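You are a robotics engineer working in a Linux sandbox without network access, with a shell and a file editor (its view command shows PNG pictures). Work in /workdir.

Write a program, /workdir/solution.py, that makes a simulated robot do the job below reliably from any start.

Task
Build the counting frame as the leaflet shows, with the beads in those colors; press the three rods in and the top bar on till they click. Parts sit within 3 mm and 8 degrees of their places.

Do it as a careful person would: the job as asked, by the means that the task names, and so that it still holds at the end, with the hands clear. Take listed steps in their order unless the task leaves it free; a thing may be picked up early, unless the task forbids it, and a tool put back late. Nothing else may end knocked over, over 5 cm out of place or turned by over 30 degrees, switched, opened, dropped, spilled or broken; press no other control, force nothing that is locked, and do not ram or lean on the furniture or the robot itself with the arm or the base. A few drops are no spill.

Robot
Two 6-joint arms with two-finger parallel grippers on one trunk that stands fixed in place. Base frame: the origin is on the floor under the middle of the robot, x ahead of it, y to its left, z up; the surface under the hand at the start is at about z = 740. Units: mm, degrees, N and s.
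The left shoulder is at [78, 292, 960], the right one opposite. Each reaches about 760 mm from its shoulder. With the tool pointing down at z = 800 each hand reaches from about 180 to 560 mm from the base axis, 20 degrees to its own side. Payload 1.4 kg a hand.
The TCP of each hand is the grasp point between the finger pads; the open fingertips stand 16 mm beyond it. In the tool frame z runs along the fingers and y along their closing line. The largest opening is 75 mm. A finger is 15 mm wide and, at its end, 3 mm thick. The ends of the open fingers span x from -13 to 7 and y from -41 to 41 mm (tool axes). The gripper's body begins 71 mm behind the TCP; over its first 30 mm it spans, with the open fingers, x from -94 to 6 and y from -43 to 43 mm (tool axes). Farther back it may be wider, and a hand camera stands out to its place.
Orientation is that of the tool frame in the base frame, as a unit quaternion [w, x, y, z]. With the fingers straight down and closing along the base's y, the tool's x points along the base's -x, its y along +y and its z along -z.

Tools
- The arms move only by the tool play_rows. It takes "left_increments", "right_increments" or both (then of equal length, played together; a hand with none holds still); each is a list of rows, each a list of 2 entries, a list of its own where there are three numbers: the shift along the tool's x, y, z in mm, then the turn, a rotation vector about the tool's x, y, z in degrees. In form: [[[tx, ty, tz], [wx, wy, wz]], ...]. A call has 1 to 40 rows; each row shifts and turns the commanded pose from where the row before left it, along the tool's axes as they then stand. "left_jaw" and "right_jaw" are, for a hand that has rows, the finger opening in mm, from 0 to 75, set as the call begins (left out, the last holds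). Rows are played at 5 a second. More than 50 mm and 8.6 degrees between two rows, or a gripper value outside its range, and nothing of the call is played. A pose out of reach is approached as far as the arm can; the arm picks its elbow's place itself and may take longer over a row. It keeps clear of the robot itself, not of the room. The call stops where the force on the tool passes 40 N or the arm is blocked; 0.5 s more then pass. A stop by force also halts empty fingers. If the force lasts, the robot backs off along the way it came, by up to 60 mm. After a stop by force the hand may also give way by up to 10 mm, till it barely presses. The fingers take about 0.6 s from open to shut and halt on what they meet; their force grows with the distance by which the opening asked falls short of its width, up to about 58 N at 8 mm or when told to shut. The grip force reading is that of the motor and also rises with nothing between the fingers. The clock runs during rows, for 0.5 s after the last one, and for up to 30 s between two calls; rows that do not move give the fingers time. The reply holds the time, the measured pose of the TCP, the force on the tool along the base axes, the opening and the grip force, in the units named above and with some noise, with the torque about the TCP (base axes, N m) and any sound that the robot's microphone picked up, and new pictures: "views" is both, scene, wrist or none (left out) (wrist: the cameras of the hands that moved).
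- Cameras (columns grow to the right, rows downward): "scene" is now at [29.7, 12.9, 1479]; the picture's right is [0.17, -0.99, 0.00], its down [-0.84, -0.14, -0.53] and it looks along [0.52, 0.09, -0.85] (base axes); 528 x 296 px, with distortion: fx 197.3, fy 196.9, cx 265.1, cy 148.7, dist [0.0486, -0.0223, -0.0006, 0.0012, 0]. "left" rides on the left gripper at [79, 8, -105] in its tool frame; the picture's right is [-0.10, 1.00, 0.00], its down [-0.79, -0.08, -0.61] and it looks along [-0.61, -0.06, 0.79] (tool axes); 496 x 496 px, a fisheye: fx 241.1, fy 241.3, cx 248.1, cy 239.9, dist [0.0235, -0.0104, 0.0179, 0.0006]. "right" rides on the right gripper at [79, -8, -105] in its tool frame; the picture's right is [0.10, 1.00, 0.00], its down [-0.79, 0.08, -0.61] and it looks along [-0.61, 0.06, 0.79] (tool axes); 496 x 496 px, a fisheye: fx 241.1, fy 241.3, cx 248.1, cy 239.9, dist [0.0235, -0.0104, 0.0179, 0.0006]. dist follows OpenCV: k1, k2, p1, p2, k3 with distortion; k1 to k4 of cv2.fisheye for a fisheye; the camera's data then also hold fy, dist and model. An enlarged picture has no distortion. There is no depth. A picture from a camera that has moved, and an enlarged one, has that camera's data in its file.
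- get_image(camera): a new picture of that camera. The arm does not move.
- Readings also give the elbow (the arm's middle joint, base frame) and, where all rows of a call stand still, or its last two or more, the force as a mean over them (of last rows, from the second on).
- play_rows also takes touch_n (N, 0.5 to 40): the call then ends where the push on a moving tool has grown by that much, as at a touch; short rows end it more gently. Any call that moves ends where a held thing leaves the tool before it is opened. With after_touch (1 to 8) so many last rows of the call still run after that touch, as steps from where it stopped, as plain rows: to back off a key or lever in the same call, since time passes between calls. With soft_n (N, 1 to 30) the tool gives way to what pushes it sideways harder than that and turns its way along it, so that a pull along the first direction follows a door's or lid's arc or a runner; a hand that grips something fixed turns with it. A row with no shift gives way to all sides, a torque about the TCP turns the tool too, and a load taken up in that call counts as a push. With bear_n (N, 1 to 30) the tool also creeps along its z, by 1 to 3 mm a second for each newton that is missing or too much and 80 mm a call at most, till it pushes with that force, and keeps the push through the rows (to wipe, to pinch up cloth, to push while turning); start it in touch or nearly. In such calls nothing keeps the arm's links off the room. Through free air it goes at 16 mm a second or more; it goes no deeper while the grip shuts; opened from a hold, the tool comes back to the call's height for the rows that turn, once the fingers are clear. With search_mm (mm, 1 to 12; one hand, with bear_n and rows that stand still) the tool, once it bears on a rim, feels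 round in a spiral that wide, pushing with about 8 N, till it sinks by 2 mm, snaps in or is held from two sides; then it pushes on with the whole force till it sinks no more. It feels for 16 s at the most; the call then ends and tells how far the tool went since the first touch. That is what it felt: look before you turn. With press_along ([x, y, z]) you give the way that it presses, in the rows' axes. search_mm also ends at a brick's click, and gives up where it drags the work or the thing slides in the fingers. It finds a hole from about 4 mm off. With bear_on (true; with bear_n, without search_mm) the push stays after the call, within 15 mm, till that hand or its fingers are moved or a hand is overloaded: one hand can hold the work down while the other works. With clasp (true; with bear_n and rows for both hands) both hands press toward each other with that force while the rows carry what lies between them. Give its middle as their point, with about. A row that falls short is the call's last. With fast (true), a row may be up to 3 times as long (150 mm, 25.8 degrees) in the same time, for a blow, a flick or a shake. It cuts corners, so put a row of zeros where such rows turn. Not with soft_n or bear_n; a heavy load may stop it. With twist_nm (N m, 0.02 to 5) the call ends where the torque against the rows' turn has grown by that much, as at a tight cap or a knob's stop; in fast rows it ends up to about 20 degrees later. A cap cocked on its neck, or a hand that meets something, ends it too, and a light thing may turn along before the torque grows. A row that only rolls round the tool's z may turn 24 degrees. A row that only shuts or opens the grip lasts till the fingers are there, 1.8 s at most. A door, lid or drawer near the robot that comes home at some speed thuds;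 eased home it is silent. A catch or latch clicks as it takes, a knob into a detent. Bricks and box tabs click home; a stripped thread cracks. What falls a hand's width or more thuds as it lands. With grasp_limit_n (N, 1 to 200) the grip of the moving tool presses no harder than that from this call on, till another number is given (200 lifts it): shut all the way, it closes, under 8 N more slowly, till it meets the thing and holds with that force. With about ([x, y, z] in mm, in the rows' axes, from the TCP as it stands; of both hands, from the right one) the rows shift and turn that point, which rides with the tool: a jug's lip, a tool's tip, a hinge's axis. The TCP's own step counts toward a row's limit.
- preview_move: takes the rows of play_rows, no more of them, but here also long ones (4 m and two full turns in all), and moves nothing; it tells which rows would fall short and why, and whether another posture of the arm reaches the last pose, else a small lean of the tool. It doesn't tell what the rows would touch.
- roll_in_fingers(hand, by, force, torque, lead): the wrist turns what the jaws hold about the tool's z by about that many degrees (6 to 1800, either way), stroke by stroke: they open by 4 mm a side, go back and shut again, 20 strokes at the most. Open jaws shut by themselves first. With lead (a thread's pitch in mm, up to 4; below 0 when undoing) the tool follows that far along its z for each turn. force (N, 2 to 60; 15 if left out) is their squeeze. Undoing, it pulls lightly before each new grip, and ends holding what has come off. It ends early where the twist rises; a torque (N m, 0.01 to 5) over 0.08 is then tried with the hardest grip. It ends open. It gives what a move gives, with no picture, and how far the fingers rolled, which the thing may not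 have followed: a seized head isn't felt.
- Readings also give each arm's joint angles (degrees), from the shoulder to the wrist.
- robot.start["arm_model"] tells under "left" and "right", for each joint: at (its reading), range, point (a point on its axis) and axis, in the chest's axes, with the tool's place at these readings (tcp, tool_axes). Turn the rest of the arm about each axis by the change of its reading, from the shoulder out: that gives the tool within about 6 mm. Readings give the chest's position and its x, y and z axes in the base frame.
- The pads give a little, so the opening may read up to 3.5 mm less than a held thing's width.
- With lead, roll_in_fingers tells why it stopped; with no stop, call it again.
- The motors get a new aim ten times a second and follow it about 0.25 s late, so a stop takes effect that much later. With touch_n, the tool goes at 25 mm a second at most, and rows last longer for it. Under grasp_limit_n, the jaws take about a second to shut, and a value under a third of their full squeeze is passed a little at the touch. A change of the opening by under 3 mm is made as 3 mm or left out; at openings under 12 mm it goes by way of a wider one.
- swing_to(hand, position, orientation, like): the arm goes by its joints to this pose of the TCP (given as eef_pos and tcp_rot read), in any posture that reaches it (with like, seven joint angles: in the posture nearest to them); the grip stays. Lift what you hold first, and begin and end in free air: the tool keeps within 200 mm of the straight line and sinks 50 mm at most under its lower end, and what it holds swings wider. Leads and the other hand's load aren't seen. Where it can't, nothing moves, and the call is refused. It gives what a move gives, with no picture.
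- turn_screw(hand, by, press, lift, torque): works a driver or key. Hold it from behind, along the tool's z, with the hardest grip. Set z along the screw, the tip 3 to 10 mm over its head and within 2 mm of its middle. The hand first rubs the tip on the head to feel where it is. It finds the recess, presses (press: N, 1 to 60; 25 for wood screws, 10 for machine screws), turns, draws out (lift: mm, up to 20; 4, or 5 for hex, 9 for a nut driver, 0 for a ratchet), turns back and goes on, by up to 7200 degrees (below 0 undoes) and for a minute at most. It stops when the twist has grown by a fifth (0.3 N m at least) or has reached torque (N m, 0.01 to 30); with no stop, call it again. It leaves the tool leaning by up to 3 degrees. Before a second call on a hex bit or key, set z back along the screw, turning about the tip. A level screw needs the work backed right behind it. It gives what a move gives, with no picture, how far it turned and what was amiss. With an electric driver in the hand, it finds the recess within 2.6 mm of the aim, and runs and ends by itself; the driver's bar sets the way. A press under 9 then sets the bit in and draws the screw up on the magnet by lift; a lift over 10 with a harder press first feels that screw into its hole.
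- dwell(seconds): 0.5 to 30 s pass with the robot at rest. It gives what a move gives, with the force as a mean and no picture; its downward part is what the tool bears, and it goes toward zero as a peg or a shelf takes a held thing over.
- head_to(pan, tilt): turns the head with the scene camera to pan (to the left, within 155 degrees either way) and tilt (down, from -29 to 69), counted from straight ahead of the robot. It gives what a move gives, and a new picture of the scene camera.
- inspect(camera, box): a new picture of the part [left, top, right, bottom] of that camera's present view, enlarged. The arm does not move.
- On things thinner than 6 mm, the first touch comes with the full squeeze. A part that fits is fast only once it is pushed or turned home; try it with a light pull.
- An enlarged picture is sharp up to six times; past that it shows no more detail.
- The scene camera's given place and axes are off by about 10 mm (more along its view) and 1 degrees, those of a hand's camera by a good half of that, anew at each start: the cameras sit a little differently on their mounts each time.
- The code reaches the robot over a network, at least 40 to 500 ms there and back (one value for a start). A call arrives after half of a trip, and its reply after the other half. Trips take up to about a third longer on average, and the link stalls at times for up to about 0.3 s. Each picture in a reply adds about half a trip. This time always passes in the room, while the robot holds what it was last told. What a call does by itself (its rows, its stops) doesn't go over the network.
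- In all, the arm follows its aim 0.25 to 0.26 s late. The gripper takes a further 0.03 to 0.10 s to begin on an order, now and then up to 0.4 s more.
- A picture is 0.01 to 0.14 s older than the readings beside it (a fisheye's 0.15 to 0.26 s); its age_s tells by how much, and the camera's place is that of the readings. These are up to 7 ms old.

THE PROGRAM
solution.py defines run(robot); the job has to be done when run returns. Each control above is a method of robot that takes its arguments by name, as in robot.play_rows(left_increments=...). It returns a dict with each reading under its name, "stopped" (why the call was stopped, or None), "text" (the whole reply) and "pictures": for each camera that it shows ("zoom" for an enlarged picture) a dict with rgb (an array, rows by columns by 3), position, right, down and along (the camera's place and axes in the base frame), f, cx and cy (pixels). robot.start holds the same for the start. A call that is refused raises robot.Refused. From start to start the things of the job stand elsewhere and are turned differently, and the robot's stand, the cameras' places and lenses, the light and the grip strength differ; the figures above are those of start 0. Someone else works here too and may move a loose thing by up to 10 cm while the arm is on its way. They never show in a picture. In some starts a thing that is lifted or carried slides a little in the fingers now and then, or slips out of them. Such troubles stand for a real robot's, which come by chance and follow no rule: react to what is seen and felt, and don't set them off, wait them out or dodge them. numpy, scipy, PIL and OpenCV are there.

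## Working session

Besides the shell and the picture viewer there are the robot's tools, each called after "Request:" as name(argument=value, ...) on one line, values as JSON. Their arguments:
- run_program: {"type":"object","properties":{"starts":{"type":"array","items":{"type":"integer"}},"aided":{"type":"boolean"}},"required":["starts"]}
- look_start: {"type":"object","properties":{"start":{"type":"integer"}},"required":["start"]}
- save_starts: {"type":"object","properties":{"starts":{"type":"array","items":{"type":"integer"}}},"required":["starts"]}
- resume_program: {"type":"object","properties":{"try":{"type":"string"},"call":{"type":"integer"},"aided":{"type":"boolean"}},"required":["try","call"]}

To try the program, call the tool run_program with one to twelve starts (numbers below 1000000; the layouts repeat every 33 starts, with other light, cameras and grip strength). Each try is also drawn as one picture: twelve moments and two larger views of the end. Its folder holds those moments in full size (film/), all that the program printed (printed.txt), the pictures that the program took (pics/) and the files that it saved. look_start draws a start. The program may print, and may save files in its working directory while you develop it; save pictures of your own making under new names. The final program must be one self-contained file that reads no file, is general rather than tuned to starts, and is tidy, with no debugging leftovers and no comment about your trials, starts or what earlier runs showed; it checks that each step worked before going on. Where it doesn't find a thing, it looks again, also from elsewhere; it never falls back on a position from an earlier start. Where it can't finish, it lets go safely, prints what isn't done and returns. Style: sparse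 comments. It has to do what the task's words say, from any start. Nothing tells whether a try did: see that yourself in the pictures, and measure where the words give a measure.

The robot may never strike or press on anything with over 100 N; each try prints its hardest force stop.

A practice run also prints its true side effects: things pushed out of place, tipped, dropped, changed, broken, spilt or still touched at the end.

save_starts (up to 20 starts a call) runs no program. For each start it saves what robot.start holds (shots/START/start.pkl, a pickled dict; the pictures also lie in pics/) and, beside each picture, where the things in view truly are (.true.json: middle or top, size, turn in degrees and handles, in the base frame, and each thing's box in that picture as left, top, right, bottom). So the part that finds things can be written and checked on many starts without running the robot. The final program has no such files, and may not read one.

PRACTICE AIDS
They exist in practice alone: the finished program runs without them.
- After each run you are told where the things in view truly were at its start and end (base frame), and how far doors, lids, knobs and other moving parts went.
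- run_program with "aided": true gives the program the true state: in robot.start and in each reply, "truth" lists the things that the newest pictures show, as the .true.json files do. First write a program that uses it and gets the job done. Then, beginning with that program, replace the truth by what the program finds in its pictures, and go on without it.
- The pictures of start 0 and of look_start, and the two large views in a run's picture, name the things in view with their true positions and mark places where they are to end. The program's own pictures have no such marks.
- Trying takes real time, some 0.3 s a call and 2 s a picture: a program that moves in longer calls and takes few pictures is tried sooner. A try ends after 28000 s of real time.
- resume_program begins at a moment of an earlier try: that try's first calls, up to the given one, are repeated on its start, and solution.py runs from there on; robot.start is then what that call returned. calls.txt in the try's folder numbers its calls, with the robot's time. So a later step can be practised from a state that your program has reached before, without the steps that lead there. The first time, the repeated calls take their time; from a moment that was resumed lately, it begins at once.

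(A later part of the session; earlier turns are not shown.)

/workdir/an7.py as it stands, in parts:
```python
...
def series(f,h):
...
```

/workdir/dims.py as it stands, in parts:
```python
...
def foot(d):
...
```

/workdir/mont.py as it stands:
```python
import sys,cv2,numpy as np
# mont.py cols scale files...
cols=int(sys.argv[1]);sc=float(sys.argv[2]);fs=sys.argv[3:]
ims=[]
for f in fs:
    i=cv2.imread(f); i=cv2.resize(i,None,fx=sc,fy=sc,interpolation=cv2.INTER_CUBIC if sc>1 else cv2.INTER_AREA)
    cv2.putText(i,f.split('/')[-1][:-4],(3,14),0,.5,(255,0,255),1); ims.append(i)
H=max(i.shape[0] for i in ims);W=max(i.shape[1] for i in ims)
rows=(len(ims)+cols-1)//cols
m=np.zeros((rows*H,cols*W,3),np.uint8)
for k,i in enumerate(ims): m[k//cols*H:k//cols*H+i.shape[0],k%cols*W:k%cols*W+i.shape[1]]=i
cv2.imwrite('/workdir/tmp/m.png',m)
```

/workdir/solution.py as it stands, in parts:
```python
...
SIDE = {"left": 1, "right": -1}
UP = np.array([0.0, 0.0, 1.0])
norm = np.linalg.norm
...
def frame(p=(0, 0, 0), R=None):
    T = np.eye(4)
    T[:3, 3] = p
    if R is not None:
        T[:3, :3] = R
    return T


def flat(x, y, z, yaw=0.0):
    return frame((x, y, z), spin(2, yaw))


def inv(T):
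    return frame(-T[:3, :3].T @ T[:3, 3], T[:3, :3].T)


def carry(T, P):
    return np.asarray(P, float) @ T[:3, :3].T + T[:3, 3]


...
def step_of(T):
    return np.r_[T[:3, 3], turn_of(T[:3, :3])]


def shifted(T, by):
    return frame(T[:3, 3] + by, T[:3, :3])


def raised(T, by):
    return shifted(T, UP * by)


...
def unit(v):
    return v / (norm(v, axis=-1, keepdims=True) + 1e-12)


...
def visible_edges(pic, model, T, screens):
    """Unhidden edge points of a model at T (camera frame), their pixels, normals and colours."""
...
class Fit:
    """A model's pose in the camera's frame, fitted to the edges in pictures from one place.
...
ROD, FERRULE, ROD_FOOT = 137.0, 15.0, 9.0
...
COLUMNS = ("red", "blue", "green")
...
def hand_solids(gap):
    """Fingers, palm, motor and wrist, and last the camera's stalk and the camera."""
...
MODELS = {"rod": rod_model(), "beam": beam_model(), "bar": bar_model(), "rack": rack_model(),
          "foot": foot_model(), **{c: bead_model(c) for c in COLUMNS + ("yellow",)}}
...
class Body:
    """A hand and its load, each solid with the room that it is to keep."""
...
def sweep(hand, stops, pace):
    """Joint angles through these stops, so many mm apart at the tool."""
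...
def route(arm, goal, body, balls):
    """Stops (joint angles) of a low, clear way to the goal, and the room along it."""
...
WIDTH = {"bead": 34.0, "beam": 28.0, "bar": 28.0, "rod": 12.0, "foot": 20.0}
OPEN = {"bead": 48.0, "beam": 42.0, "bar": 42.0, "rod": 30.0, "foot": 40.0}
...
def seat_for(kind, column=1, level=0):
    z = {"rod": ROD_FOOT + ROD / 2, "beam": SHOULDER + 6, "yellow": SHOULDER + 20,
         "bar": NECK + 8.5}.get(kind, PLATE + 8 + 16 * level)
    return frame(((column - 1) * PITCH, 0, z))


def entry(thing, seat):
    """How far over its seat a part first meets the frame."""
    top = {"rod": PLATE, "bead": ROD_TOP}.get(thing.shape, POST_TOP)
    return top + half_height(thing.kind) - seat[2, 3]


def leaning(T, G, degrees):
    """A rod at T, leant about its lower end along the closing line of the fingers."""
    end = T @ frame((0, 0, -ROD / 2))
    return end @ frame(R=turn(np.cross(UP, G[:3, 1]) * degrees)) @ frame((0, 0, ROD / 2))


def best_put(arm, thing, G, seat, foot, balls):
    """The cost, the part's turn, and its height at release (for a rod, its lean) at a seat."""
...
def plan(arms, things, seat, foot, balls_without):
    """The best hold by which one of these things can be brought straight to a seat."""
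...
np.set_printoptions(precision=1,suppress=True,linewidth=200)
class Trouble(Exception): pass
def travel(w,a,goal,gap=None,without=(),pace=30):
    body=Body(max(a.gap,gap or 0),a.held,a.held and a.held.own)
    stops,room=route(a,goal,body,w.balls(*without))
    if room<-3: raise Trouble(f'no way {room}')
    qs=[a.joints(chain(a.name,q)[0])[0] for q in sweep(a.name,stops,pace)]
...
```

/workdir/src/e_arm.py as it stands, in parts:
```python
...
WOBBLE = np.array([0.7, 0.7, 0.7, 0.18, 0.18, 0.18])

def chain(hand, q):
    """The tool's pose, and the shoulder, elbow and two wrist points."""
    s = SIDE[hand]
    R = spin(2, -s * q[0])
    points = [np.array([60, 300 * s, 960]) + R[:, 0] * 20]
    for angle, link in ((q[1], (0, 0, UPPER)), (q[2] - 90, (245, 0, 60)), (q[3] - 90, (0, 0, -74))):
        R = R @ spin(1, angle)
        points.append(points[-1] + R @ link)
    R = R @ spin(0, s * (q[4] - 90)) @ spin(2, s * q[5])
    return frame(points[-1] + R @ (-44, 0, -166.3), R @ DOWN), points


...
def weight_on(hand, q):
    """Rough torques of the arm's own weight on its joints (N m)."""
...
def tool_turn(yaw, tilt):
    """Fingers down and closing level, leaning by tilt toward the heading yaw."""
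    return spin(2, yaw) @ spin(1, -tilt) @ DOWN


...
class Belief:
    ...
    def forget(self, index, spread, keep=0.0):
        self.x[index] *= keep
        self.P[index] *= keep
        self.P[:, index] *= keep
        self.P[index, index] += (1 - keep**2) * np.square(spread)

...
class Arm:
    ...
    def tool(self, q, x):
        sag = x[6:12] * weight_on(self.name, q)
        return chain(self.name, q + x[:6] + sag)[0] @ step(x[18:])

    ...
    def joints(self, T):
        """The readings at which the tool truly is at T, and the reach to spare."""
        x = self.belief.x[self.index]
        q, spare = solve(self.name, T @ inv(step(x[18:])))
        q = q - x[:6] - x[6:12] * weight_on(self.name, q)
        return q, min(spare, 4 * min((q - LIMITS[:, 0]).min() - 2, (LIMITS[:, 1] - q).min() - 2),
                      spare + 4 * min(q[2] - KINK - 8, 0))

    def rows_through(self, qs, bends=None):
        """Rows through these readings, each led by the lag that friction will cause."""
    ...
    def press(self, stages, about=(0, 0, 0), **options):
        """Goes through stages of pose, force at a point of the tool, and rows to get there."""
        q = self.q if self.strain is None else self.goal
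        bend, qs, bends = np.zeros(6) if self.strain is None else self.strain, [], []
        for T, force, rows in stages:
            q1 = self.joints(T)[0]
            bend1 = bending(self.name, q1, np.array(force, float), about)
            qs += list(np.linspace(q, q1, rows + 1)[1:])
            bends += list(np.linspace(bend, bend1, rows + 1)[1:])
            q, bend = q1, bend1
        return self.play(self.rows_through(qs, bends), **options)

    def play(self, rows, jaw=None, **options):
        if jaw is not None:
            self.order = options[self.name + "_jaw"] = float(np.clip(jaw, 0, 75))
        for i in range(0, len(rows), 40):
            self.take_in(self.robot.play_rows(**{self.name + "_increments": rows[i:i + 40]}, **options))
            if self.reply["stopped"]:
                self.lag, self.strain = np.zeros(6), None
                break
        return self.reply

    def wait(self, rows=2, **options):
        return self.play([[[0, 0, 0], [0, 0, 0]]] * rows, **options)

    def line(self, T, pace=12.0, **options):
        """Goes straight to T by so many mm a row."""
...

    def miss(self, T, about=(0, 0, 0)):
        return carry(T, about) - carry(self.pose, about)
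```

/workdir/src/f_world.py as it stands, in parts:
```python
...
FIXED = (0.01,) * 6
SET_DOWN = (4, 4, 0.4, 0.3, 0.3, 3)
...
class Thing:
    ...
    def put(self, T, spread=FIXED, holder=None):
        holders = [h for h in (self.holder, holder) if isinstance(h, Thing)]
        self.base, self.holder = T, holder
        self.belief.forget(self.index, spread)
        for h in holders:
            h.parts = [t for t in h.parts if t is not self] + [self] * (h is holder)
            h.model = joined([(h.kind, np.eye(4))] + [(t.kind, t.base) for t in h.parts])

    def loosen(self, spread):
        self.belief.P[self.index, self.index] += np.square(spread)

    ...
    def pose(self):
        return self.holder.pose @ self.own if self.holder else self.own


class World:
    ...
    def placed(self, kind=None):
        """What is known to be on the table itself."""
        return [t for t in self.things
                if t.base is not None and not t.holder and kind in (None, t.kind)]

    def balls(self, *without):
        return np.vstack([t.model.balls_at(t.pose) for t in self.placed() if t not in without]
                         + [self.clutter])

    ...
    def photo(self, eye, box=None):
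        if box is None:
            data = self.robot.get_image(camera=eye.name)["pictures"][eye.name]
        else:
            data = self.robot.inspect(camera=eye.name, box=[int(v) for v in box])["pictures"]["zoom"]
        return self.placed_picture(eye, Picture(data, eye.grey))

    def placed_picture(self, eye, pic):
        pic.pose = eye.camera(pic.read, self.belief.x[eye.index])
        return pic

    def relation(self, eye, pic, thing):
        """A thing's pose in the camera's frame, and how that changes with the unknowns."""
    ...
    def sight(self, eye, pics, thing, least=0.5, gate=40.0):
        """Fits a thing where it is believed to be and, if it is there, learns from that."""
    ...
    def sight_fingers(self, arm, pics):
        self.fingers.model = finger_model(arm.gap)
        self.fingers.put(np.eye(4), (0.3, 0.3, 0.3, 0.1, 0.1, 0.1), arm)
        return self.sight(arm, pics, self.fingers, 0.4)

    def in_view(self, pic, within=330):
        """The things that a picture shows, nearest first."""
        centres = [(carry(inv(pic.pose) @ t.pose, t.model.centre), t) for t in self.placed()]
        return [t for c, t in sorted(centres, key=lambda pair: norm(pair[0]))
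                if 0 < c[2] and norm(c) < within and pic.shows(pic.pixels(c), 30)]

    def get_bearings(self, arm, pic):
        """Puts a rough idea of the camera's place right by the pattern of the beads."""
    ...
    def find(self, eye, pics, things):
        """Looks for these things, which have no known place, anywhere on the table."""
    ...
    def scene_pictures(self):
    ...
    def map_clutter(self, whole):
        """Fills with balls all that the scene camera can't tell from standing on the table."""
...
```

```bash
cd /workdir
cat > build.sh <<'E'
#!/bin/bash
# build.sh [extra files] -> solution.py ; build.sh final -> without #dbg lines
cd /workdir
if [ "$1" = final ]; then cat src/*.py | grep -v '#dbg$' > solution.py; else cat src/*.py "$@" > solution.py; fi
python -m py_compile solution.py
E
python - <<'E'
p='src/e_arm.py';s=open(p).read()
s=s.replace('''def chain(hand, q):''','''class Trouble(Exception):
    """A step did not go as it should."""


def chain(hand, q):''')
s=s.replace('''            if self.reply["stopped"]:
                self.lag, self.strain = np.zeros(6), None
                break
        return self.reply
''','''            if self.reply["stopped"]:
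                self.lag, self.strain = np.zeros(6), None
                raise Trouble(f"the {self.name} arm stopped: {self.reply['stopped']}")
''')
s=s.replace("        return self.play(","        self.play(")
open(p,'w').write(s)
E
cat > src/h_job.py <<'E'
# ---------------------------------------------------------------- the job

STEPS = ([("rod", c, 0) for c in range(3)]
         + [(colour, c, level) for c, colour in enumerate(COLUMNS) for level in range(4)]
         + [("beam", 1, 0)] + [("yellow", c, 0) for c in range(3)] + [("bar", 1, 0)])
PARKED = {name: frame((210, 470 * s, 1000), tool_turn(20 * s, 0)) for name, s in SIDE.items()}
SIGHTINGS = (((330, 170, 960), -15, 0), ((360, 20, 940), -70, 15),
             ((330, 280, 880), 0, -10), ((430, 240, 900), -20, 35))
IN_HAND = (2, 0.3, 2, 0.7, 2, 0.7)
ROD_END = np.array([0, 0, -ROD / 2])


class Job(World):
    def park(self, arm):
        if norm(arm.miss(PARKED[arm.name])) > 25:
            self.travel(arm, PARKED[arm.name], alone=False)

    def travel(self, arm, goal, gap=None, alone=True):
        for other in self.arms:
            if alone and other is not arm:
                self.park(other)
        body = Body(arm, max(arm.gap, gap or 0), arm.held, arm.held and arm.held.own)
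        stops, room = route(arm, goal, body, self.balls())
        if room < -8:
            raise Trouble("there is no clear way")
        qs = [arm.joints(chain(arm.name, q)[0])[0] for q in sweep(arm.name, stops, 30)]
        qs.insert(-1, 0.25 * qs[max(len(qs) - 2, 0)] + 0.75 * qs[-1])
        arm.play(arm.rows_through(qs), gap)

    def look(self, arm, *things, others=0):
        """Takes a picture, which has to show these things; returns how far off they were."""
        pic = self.photo(arm)
        before = [inv(arm.pose) @ t.pose for t in things]
        for thing in [t for t in self.in_view(pic) if t not in things][:others]:
            self.sight(arm, [pic], thing)
        for thing in things:
            fit = self.sight(arm, [pic], thing)
            if not fit:
                note("retry", thing.kind) #dbg
                thing.loosen((5, 0, 5, 0, 8, 0) if thing is arm.held else SET_DOWN)
                arm.belief.forget(arm.index[18:], 2.5 * WOBBLE, 0.7)
                fit = self.sight(arm, [pic], thing)
            if not fit:
                raise Trouble(f"the {thing.kind} part is not where it was")
            note(f"{thing.kind[:2]}{fit.share * 100:.0f}") #dbg
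        self.latest = pic
        return max(norm((inv(arm.pose) @ t.pose - T)[:3, 3]) for t, T in zip(things, before))

    def settle(self, arm, T, within=0.8, about=(0, 0, 0)):
        for _ in range(3):
            miss = arm.miss(T, about)
            if norm(miss * (1, 1, 0.5)) > within:
                arm.line(T, 6)
        note("m", arm.miss(T, about)) #dbg

    # ------------------------------------------------------------ finding

    def survey(self):
        for arm in self.arms:
            self.park(arm)
        whole, pics = self.scene_pictures()
        for thing in self.placed():
            if not self.sight(self.head, pics, thing, 0.55) and not self.hidden(self.head, whole, thing):
                thing.base = None
        self.find(self.head, pics, [t for t in self.things if t.base is None])
        self.map_clutter(whole)
        note("missing", [t.kind for t in self.things if t.base is None]) #dbg

    def calibrate(self, arm):
        s = SIDE[arm.name]
        for i, (place, yaw, tilt) in enumerate(SIGHTINGS):
            self.travel(arm, frame(np.multiply(place, (1, s, 1)), tool_turn(yaw * s, tilt)), 75 if i < 2 else 36)
            pic = self.photo(arm)
            self.sight_fingers(arm, [pic])
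            if i < 2:
                self.get_bearings(arm, pic)
            seen = [self.sight(arm, [pic], t) for t in self.in_view(self.placed_picture(arm, pic), 360)[:9]]
            note(f"{sum(map(bool, seen))}/{len(seen)}") #dbg

    # ------------------------------------------------------------ taking and putting

    def take(self, hold):
        arm, thing = hold.arm, hold.thing
        note(f"| {arm.name[0]} {hold.key} {thing.pose[:2, 3].round()}") #dbg
        self.travel(arm, hold.tool(1), OPEN[thing.shape])
        target = thing.holder or thing
        for share in (0.7, 0.7, 0.7):
            off = self.look(arm, target, others=2)
            note(f"d{off:.1f}") #dbg
            arm.line(hold.tool(share), 8)
            if off < 2.5:
                break
        arm.line(hold.tool(), 8)
        self.settle(arm, hold.tool(), 1.8)
        arm.wait(4, jaw=0)
        note("gap", arm.gap) #dbg
        if not arm.grips(thing):
            arm.wait(3, jaw=OPEN[thing.shape])
            arm.line(hold.tool(1))
            raise Trouble(f"the fingers missed the {thing.kind} part")
        own = inv(arm.pose) @ thing.pose
        y, z = np.array([0, 1, 0]), unit(own[:3, 2] * (1, 0, 1))
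        thing.put(frame(own[:3, 3] * (1, 0, 1), np.c_[np.cross(y, z), y, z]), IN_HAND, arm)
        arm.held = thing
        arm.line(raised(arm.pose, 42), 8)

    def let_go(self, arm, T, spread=FIXED, holder=None):
        thing = arm.held
        arm.wait(3, jaw=WIDTH[thing.shape] + (16 if thing.kind == "rod" else 8))
        arm.held = None
        thing.put(T, spread, holder)

    def press_home(self, arm, point):
        """Presses down ever harder at this point of the held part, till it clicks."""
        T, about, clicked = arm.pose, carry(arm.held.own, point), False
        for force in range(6, 35, 4):
            arm.press([(T, -force * UP, 4)], about)
            note(f"\n  F{force}", arm.miss(T, about), np.array(arm.reply[arm.name + "_force"]), extra(arm.reply)) #dbg
            clicked = "click" in arm.reply["text"].lower()
            if clicked or norm(arm.miss(T, about)) > 12:
                break
        arm.press([(arm.pose, 0 * UP, 6)], about)
        return clicked

    def mount(self, arm, seat):
        """Brings the held part to its seat on the frame."""
        thing = arm.held
        cost, yaw, choice = best_put(arm, thing, inv(thing.own), seat, self.foot.pose, self.balls())
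        if cost == np.inf:
            raise Trouble(f"the {thing.kind} part can't be brought to its place like this")
        top = entry(thing, seat)
        note("put", yaw, choice) #dbg

        def aim(height, lean=0.0, aside=0.0):
            T = raised(self.foot.pose @ seat @ flat(0, 0, 0, yaw), height)
            return shifted(leaning(T, T, lean), aside * T[:3, 1]) @ inv(thing.own)

        def height():
            return (inv(self.foot.pose @ seat) @ thing.pose)[2, 3]

        self.travel(arm, aim(top + 14))
        (self.plug if thing.kind == "rod" else self.thread)(arm, aim, height, top, choice)
        if thing.kind in ("rod", "bar") and not self.press_home(arm, (0, 0, 0)):
            note("NO CLICK") #dbg
        note(f"h{height():.1f}") #dbg
        back = aim(top + 14)
        if thing.kind == "rod":
            back = shifted(arm.pose, -45 * unit(arm.pose[:3, 2] * (1, 1, 0)))
        self.let_go(arm, seat, holder=self.foot)
        arm.line(back)
        self.look(arm, self.foot)
        note("SEAT", self.seated(arm, self.latest, thing)) #dbg

    def thread(self, arm, aim, height, top, release):
        for _ in range(4):
            for _ in range(3):
                off = self.look(arm, arm.held, self.foot)
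                note(f"d{off:.1f}") #dbg
                arm.line(aim(top + 7), 5)
                if off < 1.5:
                    break
            self.settle(arm, aim(top + 7), 1.0)
            depth = max(top - 16, release)
            arm.line(aim(depth), 4)
            note("in", arm.miss(aim(depth))) #dbg
            if height() < depth + 4.5:
                if release < depth:
                    arm.line(aim(release), 8)
                    note("low", arm.miss(aim(release))) #dbg
                if height() < release + 6:
                    return
            arm.line(aim(top + 14), 8)
            arm.held.loosen(IN_HAND)
        raise Trouble(f"the {arm.held.kind} part doesn't go on")

    def plug(self, arm, aim, height, top, lean):
        """Sets a rod's leaning end on the rim of its hole, slides it in and rights the rod."""
        aside = 0.42 * lean
        for _ in range(5):
            for _ in range(3):
                off = self.look(arm, arm.held, self.foot)
                note(f"d{off:.1f}") #dbg
                arm.line(aim(top + 9, lean, aside), 5)
                if off < 1.5:
                    break
            end, inward = carry(arm.held.own, ROD_END), -np.sign(lean) * aim(0)[:3, 1]
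            arm.line(aim(top + 3, lean, aside), 3)
            self.settle(arm, aim(top + 3, lean, aside), 1.2, end)
            arm.press([(aim(top, lean, aside), 0 * UP, 2), (aim(top - 1, lean, aside), -3 * UP, 2)], end)
            arm.press([(aim(top - 1, lean), inward - 3 * UP, 3), (aim(top - 1, lean), 3 * inward - 3 * UP, 4)], end)
            arm.press([(aim(top - 3), inward - 3 * UP, 5), (aim(top - 6), -3 * UP, 3)], end)
            note(f"h{height():.1f}") #dbg
            if height() < top - 3:
                arm.press([(aim(2), -3 * UP, 4)], end)
                note(f"h{height():.1f}") #dbg
                if height() < top - 6:
                    return
            arm.line(aim(top + 14), 4)
            arm.held.loosen(IN_HAND)
        raise Trouble("a rod doesn't go into its hole")

    # ------------------------------------------------------------ the whole

    def do(self, kind, column, level):
        seat = seat_for(kind, column, level)
        loose = [t for t in self.things if t.kind == kind and t.base is not None and t.holder is not self.foot]
        hold = plan(self.arms, loose, seat, self.foot.pose, self.balls)[1]
        if not hold:
            raise Trouble("no plan")
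        self.take(hold)
        self.mount(hold.arm, seat)

    def build(self):
        for arm in self.arms:
            arm.line(PARKED[arm.name], 30)
        self.robot.head_to(pan=-6, tilt=60)
        self.survey()
        for arm in self.arms:
            self.calibrate(arm)
        for step in STEPS[:LAST]:
            note("\n", *step, f"#{len(self.robot.log)}") #dbg
            self.do(*step)
        for arm in self.arms:
            self.park(arm)


def run(robot):
    Job(robot).build()
E
python - <<'E'
p='src/e_arm.py';s=open(p).read()
s=s.replace('''    def miss(self, T''','''    def grips(self, thing):
        return -4.5 < self.gap - WIDTH[thing.shape] < 2.5

    def miss(self, T''')
open(p,'w').write(s)
p='src/f_world.py';s=open(p).read()
s=s.replace('''    def in_view(self''','''    def hidden(self, eye, pic, thing):
        T = self.relation(eye, pic, thing)[0]
        free, shown = (len(visible_edges(pic, thing.model, T, screens)[0])
                       for screens in ((), self.screens(eye, pic, thing, T)))
        return shown <= 0.6 * free

    def seated(self, eye, pic, thing):
        """How well a part of the frame shows, and how far over its seat."""
        camera = self.placed_picture(eye, pic).pose
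        T = inv(camera) @ thing.pose
        others = [(solid, inv(t.pose) @ camera, 0.8) for t in self.foot.parts if t is not thing
                  for solid in t.model.solids]
        others += [(solid, inv(self.foot.pose) @ camera, 0.8) for solid in MODELS["foot"].solids]
        others += [(solid, eye.mount(self.belief.x[eye.index]), 0.8)
                   for solid in hand_solids(eye.name, round(eye.gap))[:7]]
        fit = Fit([pic], thing.model, T, np.diag(np.square([0.5, 0.5, 5, 1, 1, 0.5])), others, 7)
        return round(float(fit.share), 2), fit.count, step_of(inv(T) @ fit.pose)[2:5]

    def in_view(self''')
open(p,'w').write(s)
E
cat > dev.py <<'E'


import pickle,time,traceback
np.set_printoptions(precision=1,suppress=True,linewidth=200)
LAST=20
def note(*a): print(*a,end=' ')
def extra(r): return [l for l in r['text'].split('\n') if l and not l.startswith(('left','right','chest','head','t:'))] or ''
class Log:
    def __init__(s,robot): s.r=robot;s.start=robot.start;s.Refused=robot.Refused;s.log=[('start',{},{k:v for k,v in robot.start.items() if k!='pictures'})]
    def __getattr__(s,n):
        def f(**k):
            r=getattr(s.r,n)(**k);s.log.append((n,k,{a:b for a,b in r.items() if a!='pictures'}))
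            if n=='play_rows' and extra(r): note('<',*extra(r),'>')
            return r
        return f
run0=run
def run(robot):
    L=Log(robot);t=time.time()
    try: run0(L)
    finally:
        print('\ncalls',len(L.log),'real',round(time.time()-t),'cpu',round(time.process_time()));pickle.dump(L.log,open('log.pkl','wb'))
E
sed -i 's/^LAST=20/LAST=5/' dev.py; ./build.sh dev.py
```

```text
(no output)
```

Request:
run_program(starts=[0])

```text
start 0: the program ran to its end; ended at 303 s after 170 calls; force stops 0; side effects: none; picture: runs/013_start0/film.png
truly, at the start (base frame, mm): counting frame foot middle [554.0, -1.0, 816.0], turned -83.0 degrees; red bead middle [458.0, 247.0, 748.0], turned 142.0 degrees; red bead middle [476.0, 163.0, 748.0], turned 104.0 degrees; red bead middle [467.0, -234.0, 748.0], turned -144.0 degrees; red bead middle [539.0, 263.0, 748.0], turned -167.0 degrees; blue bead middle [348.0, 266.0, 748.0], turned 99.0 degrees; blue bead middle [368.0, -242.0, 748.0], turned 130.0 degrees; blue bead middle [395.0, 330.0, 748.0], turned 119.0 degrees; blue bead middle [355.0, 166.0, 748.0], turned 140.0 degrees; green bead middle [324.0, 17.0, 748.0], turned 152.0 degrees; green bead middle [415.0, -164.0, 748.0], turned 47.0 degrees; green bead middle [525.0, -238.0, 748.0], turned -179.0 degrees; green bead middle [340.0, -177.0, 748.0], turned 151.0 degrees; yellow bead middle [675.0, -56.0, 748.0], turned -36.0 degrees; yellow bead middle [338.0, 88.0, 748.0], turned -169.0 degrees; yellow bead middle [671.0, 173.0, 748.0], turned 24.0 degrees
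truly, at the end (base frame, mm): counting frame foot middle [554.0, -1.0, 816.0], turned -83.0 degrees; red bead middle [458.0, 247.0, 748.0], turned 142.0 degrees; red bead middle [549.0, 40.0, 788.0], turned 48.0 degrees; red bead middle [467.0, -234.0, 748.0], turned -144.0 degrees; red bead middle [549.0, 41.0, 772.0], turned 134.0 degrees; blue bead middle [348.0, 266.0, 748.0], turned 99.0 degrees; blue bead middle [368.0, -242.0, 748.0], turned 130.0 degrees; blue bead middle [395.0, 330.0, 748.0], turned 119.0 degrees; blue bead middle [355.0, 166.0, 748.0], turned 140.0 degrees; green bead middle [324.0, 17.0, 748.0], turned 152.0 degrees; green bead middle [415.0, -164.0, 748.0], turned 47.0 degrees; green bead middle [525.0, -238.0, 748.0], turned -179.0 degrees; green bead middle [340.0, -177.0, 748.0], turned 151.0 degrees; yellow bead middle [675.0, -56.0, 748.0], turned -36.0 degrees; yellow bead middle [338.0, 88.0, 748.0], turned -169.0 degrees; yellow bead middle [671.0, 173.0, 748.0], turned 24.0 degrees
missing [] 3/3 6/6 5/6 6/6 3/3 5/5 5/5 5/5 
 rod 0 0 #28 | r (45, 80) [ 628. -232.] ra92 d4.3 ra91 d0.2 m [ 0.1  0.7 -0.4] gap 10.9 put 110 -6.0 ro84 fo97 d1.9 ro66 fo98 d0.4 m [-0.6 -0.  -0.9] h14.9 ro77 fo97 d0.9 m [ 0.5 -0.1  1.3] h14.8 ro79 fo96 d0.8 m [-1.5 -1.8 -1.7] h9.9 h0.2 
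  F6 [ 1.  -0.1  1.1] [-2.2 -0.9 11.4]  
  F10 [1.6 0.6 2.7] [-4.5 -3.9 11.9]  < heard: snap > 
  F14 [3.8 0.9 4.9] [-4.7 -3.8 16.7] ['heard: snap'] 
  F18 [5.3 1.7 7.2] [-3.2 -2.4 20.4]  
  F22 [ 7.7  2.5 12.7] [-3.9 -3.4 23.2]  NO CLICK h-0.8 fo96 SEAT (0.93, 90, array([ 2.6, -0. , -0. ])) 
 rod 1 0 #75 | r (45, 80) [ 627. -190.] ra95 d1.0 m [0.3 1.2 1. ] gap 10.9 put 90 -6.0 ro78 fo98 d1.1 m [-0.7 -0.3  1.1] h1.8 h1.4 
  F6 [ 0.5 -0.6  0.7] [-2.3 -2.6  6.7]  
  F10 [ 1.2 -0.6  1.8] [ 0.4 -0.1 11.6]  
  F14 [2.  1.4 3.3] [ 0.1  0.3 14.7]  < heard: snap > 
  F18 [3.6 0.8 5.6] [-2.3 -1.3 19.6] ['heard: snap'] 
  F22 [4.8 3.1 8.7] [-4.2 -3.1 22.3]  
  F26 [ 7.5  3.1 14.4] [ 0.7 -0.5 26. ]  NO CLICK h0.2 fo96 SEAT (0.92, 90, array([ 2.5, -0. ,  0. ])) 
 rod 2 0 #101 | r (55, 80) [ 626. -146.] ra94 d2.5 m [ 1.1 -0.2  0.4] gap 10.9 put 100 6.0 ro79 fo95 d1.3 m [-0.2 -0.2  1.1] h5.1 h1.9 
  F6 [0.3 0.4 1. ] [-1.4  0.7  7.1]  
  F10 [1.4 0.5 2.1] [0.6 1.1 9.4]  
  F14 [3.1 1.5 4.4] [ 1.   1.5 12.6]  < heard: snap > 
  F18 [4.8 1.3 6.7] [ 0.4  1.4 15.5] ['heard: snap'] 
  F22 [7.1 1.7 9.6] [-2.2 -0.5 20. ]  NO CLICK h1.0 fo95 SEAT (0.96, 92, array([ 2.1,  0. , -0. ])) 
 red 0 0 #125 | l 40 [538. 270.] re86 d3.5 re86 d1.4 m [ 0.8  0.5 -1.1] gap 32.0 put 20 102.0 re62 fo85 d4.5 re59 fo82 d1.1 m [ 0.1  0.6 -1.3] in [ -0.9   3.  -16.1] re83 fo86 d1.1 m [-1.3 -0.3 -1.9] in [ 0.9 -0.4  8. ] low [ 0.7 -0.3 -2.6] h104.6 < heard: thud > fo82 SEAT (1.0, 13, array([-0.3,  0. , -0. ])) 
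 red 0 1 #154 | l 40 [475. 168.] re88 d1.3 m [-0.6 -0.7 -1.4] gap 32.0 put 0 62.0 re55 fo91 d1.3 m [-0.5  0.3 -1.4] in [0.5 0.7 2. ] low [-0.7 -0.9  9.8] h52.1 fo83 SEAT (0.56, 5, array([ 0.2, -0. ,  0. ])) 
calls 171 real 267 cpu 18
```

View /workdir/runs/013_start0/film.png

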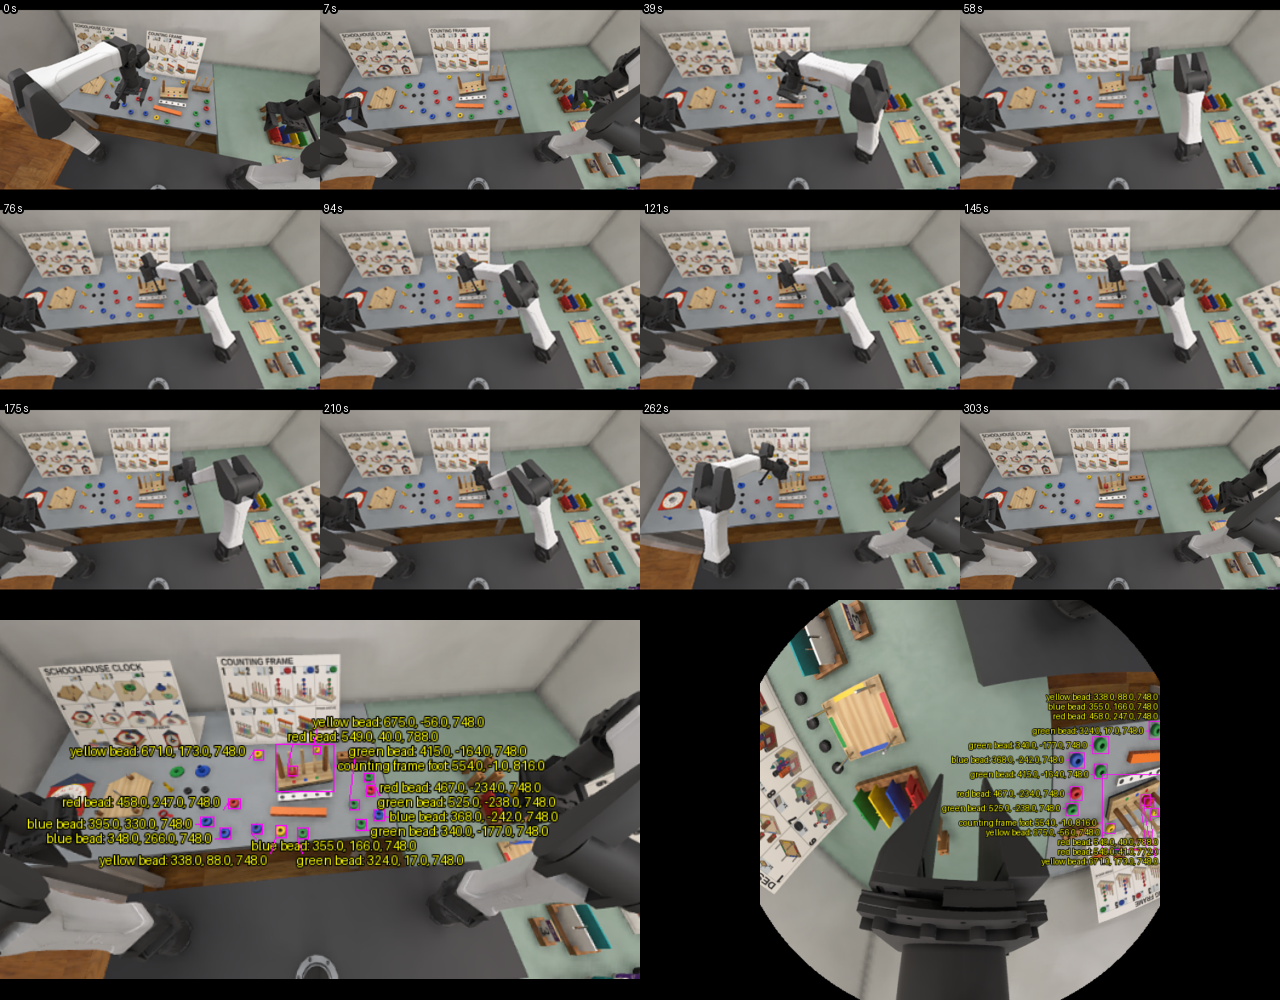

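```bash
cd /workdir && cat an7.py; ls runs/013_start0/pics | grep png | tr '\n' ' '
```

```text
from off import *
np.set_printoptions(precision=2,suppress=True,linewidth=220)
def jac(h,q):
    T=chain(h,q)[0];J=[]
    for e in np.eye(6):
        U=chain(h,q+e*.01)[0];J.append(np.r_[(U-T)[:3,3]/1000,np.radians(turn_of(U[:3,:3]@T[:3,:3].T))]/np.radians(.01))
    return np.array(J).T
def series(f,h):
    L=pickle.load(open(f,'rb'));C=pose_read(L[0][2],h);out=[]
    for i,(n,k,r) in enumerate(L[1:],1):
        if n!='play_rows' or h+'_increments' not in k: continue
        for t,w in k[h+'_increments']: C=C@step(np.r_[t,w])
        T=pose_read(r,h);q=solve(h,T)[0];qc=solve(h,C)[0]
        W=np.r_[r.get(h+'_mean force',r[h+'_force']),r[h+'_moment']]
        out.append((i,C,T,q,qc,W,r,k))
    return out
if __name__=='__main__':
  for i,C,T,q,qc,W,r,k in series(sys.argv[1],sys.argv[2])[int(sys.argv[3]):]:
    print(i,(C-T)[:3,3].round(1),'dq',qc-q,'tau',-jac(sys.argv[2],q).T@W,'F',W[:3].round(1))
000_left.png 000_right.png 000_scene.png 004_scene.png 005_scene.png 006_zoom.png 007_zoom.png 008_zoom.png 009_zoom.png 010_zoom.png 011_zoom.png 014_left.png 016_left.png 019_left.png 021_left.png 025_right.png 028_right.png 030_right.png 033_right.png 035_right.png 038_right.png 046_right.png 048_right.png 061_right.png 070_right.png 092_right.png 094_right.png 102_right.png 123_right.png 126_right.png 133_right.png 151_right.png 155_left.png 157_left.png 166_left.png 168_left.png 174_left.png 184_left.png 186_left.png 193_left.png 202_left.png 
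```

```bash
cd /workdir && cat > an13.py <<'E'
from an7 import *
h=sys.argv[2];S=series(sys.argv[1],h);p=None
for i,C,T,q,qc,W,r,k in S:
    if p is not None and int(sys.argv[3])<=i<=int(sys.argv[4]):
        print(i,len(k[h+'_increments']),'cmd',(qc-p[1]).round(1),'mov',(q-p[0]).round(1),'lag',qc-q,'w',weight_on(h,q)[1:4].round(1))
    p=(q,qc)
E
python an13.py runs/013_start0/log.pkl left 125 171
```

```text
126 17 cmd [ 48.   35.   12.2 -85.8  -1.6  23.3] mov [ 47.5  34.1  11.  -84.7  -1.1  22.9] lag [ 0.02  0.76  0.19 -0.49  0.07 -0.06] w [9.6 4.9 0.8]
128 3 cmd [ 0.   2.5 -2.2 -1.8  0.7 -1.4] mov [-0.1  2.6 -1.2 -2.1  0.1 -1.3] lag [ 0.2   0.62 -0.83 -0.18  0.69 -0.22] w [9.9 4.8 0.8]
130 2 cmd [ 0.3  0.  -0.1  1.4  1.1  2. ] mov [ 0.2  0.1 -0.7  1.   1.2  1.5] lag [ 0.34  0.59 -0.29  0.26  0.51  0.23] w [9.9 4.8 0.8]
131 5 cmd [ 0.1  4.7  2.4 -6.8 -0.7 -0.3] mov [ 0.4  4.   1.9 -5.7 -0.2 -0.1] lag [ 0.06  1.26  0.24 -0.9  -0.08  0.09] w [10.   4.4  0.8]
132 2 cmd [-0.7  0.6 -1.7 -0.2 -0.   0.3] mov [-0.4  0.2 -0.7  0.9 -0.1  0.1] lag [-0.22  1.63 -0.7  -2.   -0.03  0.26] w [10.   4.4  0.8]
133 2 cmd [ 0.5  0.4  0.8 -1.1  0.3 -0.2] mov [ 0.2  0.1  0.  -0.4  0.2  0. ] lag [ 0.05  1.92  0.05 -2.67  0.   -0.01] w [10.   4.4  0.8]
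134 4 cmd [0. 0. 0. 0. 0. 0.] mov [ 0.1  0.5  0.1 -2.4  0.2  0. ] lag [-0.05  1.37 -0.01 -0.31 -0.22 -0.04] w [10.1  4.4  0.8]
135 7 cmd [-0.  -8.5 -2.   8.7  0.   0. ] mov [-0.  -6.3 -1.7  8.4 -0.  -0. ] lag [-0.03 -0.88 -0.27 -0.04 -0.18 -0.02] w [9.9 5.  0.8]
136 18 cmd [ 18.8   8.2 -44.6  44.  -25.2 -32.1] mov [ 18.5   7.6 -44.9  44.4 -25.2 -32. ] lag [ 0.34 -0.25  0.02 -0.43 -0.25 -0.15] w [12.1  6.2  0.7]
138 3 cmd [-0.7 -1.8  4.3 -4.7 -1.3  1. ] mov [-0.2 -1.4  4.4 -4.7 -0.8  0.5] lag [-0.07 -0.6  -0.09 -0.38 -0.7   0.33] w [11.9  6.2  0.7]
140 2 cmd [-0.2  0.8  0.5 -0.5 -0.7 -0.1] mov [-0.1 -0.1  0.8 -0.9 -0.8 -0. ] lag [-0.19  0.25 -0.38  0.01 -0.61  0.24] w [11.9  6.2  0.7]
141 2 cmd [-0.1  1.1 -1.5  1.3  0.4 -0.1] mov [-0.1  0.2 -0.5  0.6 -0.2 -0. ] lag [-0.18  1.13 -1.34  0.76 -0.    0.23] w [11.9  6.2  0.7]
142 8 cmd [ 0.1  1.9  4.9 -5.7  0.5  0.2] mov [-0.2  0.2  2.2 -3.5 -1.3  0.9] lag [ 0.12  2.8   1.37 -1.45  1.82 -0.47] w [11.9  6.2  0.7]
143 3 cmd [ 0.7 -2.5 -4.2  5.4  1.6 -1.2] mov [ 0.6 -0.1 -1.7  3.5  2.8 -1.5] lag [ 0.28  0.45 -1.13  0.43  0.6  -0.25] w [11.9  6.2  0.7]
145 2 cmd [-1.  -1.7  3.8 -3.8 -2.7  1.3] mov [-0.6 -0.5  2.2 -2.7 -1.7  0.5] lag [-0.15 -0.73  0.48 -0.61 -0.4   0.51] w [11.8  6.2  0.7]
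146 2 cmd [-0.  -0.7  0.2 -0.1 -0.4  0.3] mov [-0.1 -0.9  1.1 -0.7 -0.6  0.3] lag [-0.1  -0.54 -0.4   0.01 -0.18  0.52] w [11.7  6.2  0.7]
147 2 cmd [ 0.3  1.  -2.3  1.6  0.8  0. ] mov [ 0.1  0.1 -1.1  0.9  0.2  0.2] lag [ 0.05  0.33 -1.59  0.66  0.38  0.28] w [11.8  6.2  0.7]
148 2 cmd [-0.3  0.3  1.2 -1.2 -0.1 -0.7] mov [-0.2  0.   0.  -0.3 -0.  -0.1] lag [-0.09  0.61 -0.38 -0.22  0.3  -0.32] w [11.8  6.2  0.7]
149 8 cmd [ 0.4  2.5  4.  -4.5  0.  -0.1] mov [ 0.2  2.2  3.3 -4.2  0.3 -0.3] lag [ 0.14  0.94  0.25 -0.46  0.04 -0.13] w [11.9  6.1  0.7]
150 2 cmd [-0.4 -3.   0.8 -1.  -0.8  0.7] mov [-0.1 -1.1  0.9 -0.9 -0.2  0.5] lag [-0.22 -0.94  0.14 -0.63 -0.61  0.09] w [11.8  6.1  0.7]
151 3 cmd [0. 0. 0. 0. 0. 0.] mov [-0.2 -0.2  0.  -0.1 -0.1  0. ] lag [-0.03 -0.74  0.1  -0.57 -0.51  0.08] w [11.8  6.1  0.7]
152 4 cmd [ 0.6 -1.1 -6.5  7.5 -0.  -0.8] mov [ 0.2 -1.5 -5.1  6.4 -0.1 -0.5] lag [ 0.31 -0.36 -1.36  0.58 -0.4  -0.25] w [11.7  6.3  0.7]
154 14 cmd [ -5.7 -10.   52.4 -42.4  22.6  25.7] mov [ -5.5 -11.   50.7 -41.3  21.6  24.8] lag [ 0.13  0.67  0.38 -0.43  0.56  0.59] w [8.6 4.5 0.8]
156 2 cmd [ 0.3  1.3  0.4 -2.2  0.3  0.3] mov [ 0.1  1.2  0.6 -2.2  0.3  0.7] lag [ 0.28  0.82  0.2  -0.47  0.59  0.23] w [8.7 4.4 0.8]
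157 5 cmd [-0.3  5.5  0.5 -6.1  0.  -0.9] mov [-0.2  5.3  0.4 -5.7 -0.1 -0.3] lag [ 0.16  1.04  0.34 -0.96  0.67 -0.35] w [8.9 4.  0.8]
158 4 cmd [0. 0. 0. 0. 0. 0.] mov [ 0.2  0.   0.1 -0.5  0.3 -0.1] lag [ 0.    1.02  0.2  -0.43  0.39 -0.25] w [8.9 4.  0.8]
159 7 cmd [ 0.  -9.3 -2.4  9.7  0.   0. ] mov [-0.2 -7.6 -1.6  8.9 -0.1 -0.2] lag [ 0.18 -0.62 -0.64  0.44  0.52 -0.01] w [8.6 4.7 0.8]
160 16 cmd [  4.8  27.  -79.3  70.9 -29.9 -48.2] mov [  4.8  26.3 -80.   71.7 -28.9 -47.9] lag [ 0.21  0.07  0.04 -0.36 -0.47 -0.29] w [12.9  6.   0.5]
162 4 cmd [-1.3 -1.2  5.8 -4.9 -2.  -0.4] mov [-0.8 -0.8  6.1 -5.3 -1.7 -0.3] lag [-0.26 -0.33 -0.32  0.04 -0.79 -0.41] w [12.9  6.   0.5]
163 2 cmd [-0.1 -0.3 -1.8  1.3 -0.3 -0.1] mov [-0.1 -0.4 -1.   1.1 -0.5 -0.5] lag [-0.23 -0.19 -1.08  0.24 -0.65 -0.05] w [12.9  6.   0.5]
164 2 cmd [ 0.2  0.6  2.  -1.4  0.7  0.9] mov [-0.   0.1  0.4 -0.5 -0.1  0.2] lag [-0.04  0.27  0.51 -0.64  0.11  0.62] w [12.9  6.   0.5]
165 8 cmd [ 0.2  0.   5.5 -5.3  0.3  0.2] mov [ 0.1 -0.1  6.1 -5.9  0.2  0.4] lag [ 0.07  0.35 -0.09 -0.03  0.2   0.4 ] w [12.9  6.   0.5]
166 5 cmd [-0.3  2.8  4.3 -5.1  0.  -0.7] mov [-0.2  2.5  3.4 -4.9  0.1 -0. ] lag [-0.05  0.73  0.88 -0.28  0.19 -0.27] w [13.   5.9  0.4]
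167 3 cmd [0. 0. 0. 0. 0. 0.] mov [ 0.  -0.1  0.2 -0.1  0.   0. ] lag [-0.08  0.79  0.7  -0.13  0.18 -0.31] w [13.   5.9  0.4]
168 7 cmd [  0.4  -4.4 -12.9  13.5  -0.1  -0.2] mov [  0.2  -3.  -12.7  13.9  -0.1  -0.8] lag [ 0.18 -0.6   0.49 -0.45  0.21  0.24] w [12.8  6.   0.5]
170 25 cmd [-63.7 -51.8  56.3  21.2  37.8  32.7] mov [-63.9 -51.5  56.3  20.1  37.3  31.9] lag [ 0.38 -0.95  0.52  0.63  0.72  1.02] w [ 5.5  5.5 -0. ]
```

```bash
cd /workdir && cat > an14.py <<'E'
from an7 import *
for f,h in (('runs/013_start0','left'),('runs/013_start0','right'),('runs/007_start3','right'),('runs/007_start3','left'),('runs/009_start0','right')):
    try: S=series(f+'/log.pkl',h)
    except Exception as e: print(e);continue
    p=None;D=[]
    for i,C,T,q,qc,W,r,k in S:
        if p is not None and len(k[h+'_increments'])<=9 and np.abs(qc-q).max()<1.7 and np.abs(p[1]-p[0]).max()<1.7: D.append((q-p[0],qc-q,weight_on(h,q)))
        p=(q,qc)
    if len(D)<5: continue
    m,l,w=map(np.array,zip(*D));print(f,h,len(D))
    for j in range(6):
        out=[]
        for s in (1,-1):
            k=m[:,j]*s>0.3
            if k.sum()>2:
                A=np.c_[np.ones(k.sum()),w[k,j]-w[:,j].mean()];c=np.linalg.lstsq(A,l[k,j],rcond=1e-3)[0]
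                out.append(f'{s:+d} n{k.sum():2d} mean {c[0]:5.2f} slope {c[1]:5.2f} sd {np.std(l[k,j]-A@c):.2f} step-sd {np.std(np.diff(l[k,j]))/1.41:.2f}')
        print('  J',j+1,f'w {w[:,j].mean():.1f}',' | '.join(out))
E
python an14.py
```

```text
runs/013_start0 left 28
  J 1 w 0.0 +1 n 3 mean  0.01 slope  0.00 sd 0.07 step-sd 0.11
  J 2 w 11.1 +1 n 7 mean  0.85 slope -0.03 sd 0.20 step-sd 0.24 | -1 n11 mean -0.58 slope  0.03 sd 0.21 step-sd 0.23
  J 3 w 5.6 +1 n14 mean  0.20 slope -0.10 sd 0.40 step-sd 0.44 | -1 n10 mean -0.73 slope -0.35 sd 0.57 step-sd 0.53
  J 4 w 0.7 +1 n 8 mean  0.27 slope  1.16 sd 0.34 step-sd 0.30 | -1 n18 mean -0.45 slope -0.42 sd 0.36 step-sd 0.40
  J 5 w 0.1 -1 n 8 mean -0.53 slope -0.82 sd 0.17 step-sd 0.19
  J 6 w 0.0 +1 n 6 mean  0.30 slope  0.00 sd 0.13 step-sd 0.16 | -1 n 7 mean -0.24 slope  0.00 sd 0.30 step-sd 0.11
runs/013_start0 right 40
  J 1 w 0.0 +1 n 7 mean  0.24 slope  0.00 sd 0.07 step-sd 0.08 | -1 n 6 mean -0.32 slope  0.00 sd 0.08 step-sd 0.10
  J 2 w 11.8 +1 n20 mean  0.67 slope  0.08 sd 0.28 step-sd 0.23 | -1 n10 mean -1.25 slope -0.12 sd 0.18 step-sd 0.18
  J 3 w 5.8 +1 n12 mean  0.72 slope  0.14 sd 0.22 step-sd 0.26 | -1 n20 mean -0.69 slope  0.22 sd 0.46 step-sd 0.43
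  J 4 w 0.9 +1 n18 mean  0.49 slope  2.83 sd 0.29 step-sd 0.33 | -1 n16 mean -0.58 slope  0.38 sd 0.30 step-sd 0.31
  J 5 w -0.0 +1 n11 mean  0.15 slope  0.69 sd 0.21 step-sd 0.22 | -1 n13 mean -0.46 slope -1.88 sd 0.16 step-sd 0.22
  J 6 w 0.0 +1 n11 mean  0.23 slope  0.00 sd 0.15 step-sd 0.14 | -1 n 9 mean -0.31 slope  0.00 sd 0.19 step-sd 0.16
[Errno 2] No such file or directory: 'runs/007_start3/log.pkl'
[Errno 2] No such file or directory: 'runs/007_start3/log.pkl'
[Errno 2] No such file or directory: 'runs/009_start0/log.pkl'
```

```bash
cd /workdir && P=runs/013_start0/pics; python mont.py 3 0.9 $P/046_right.png $P/048_right.png $P/151_right.png $P/168_left.png $P/184_left.png $P/202_left.png
```

```text
(no output)
```

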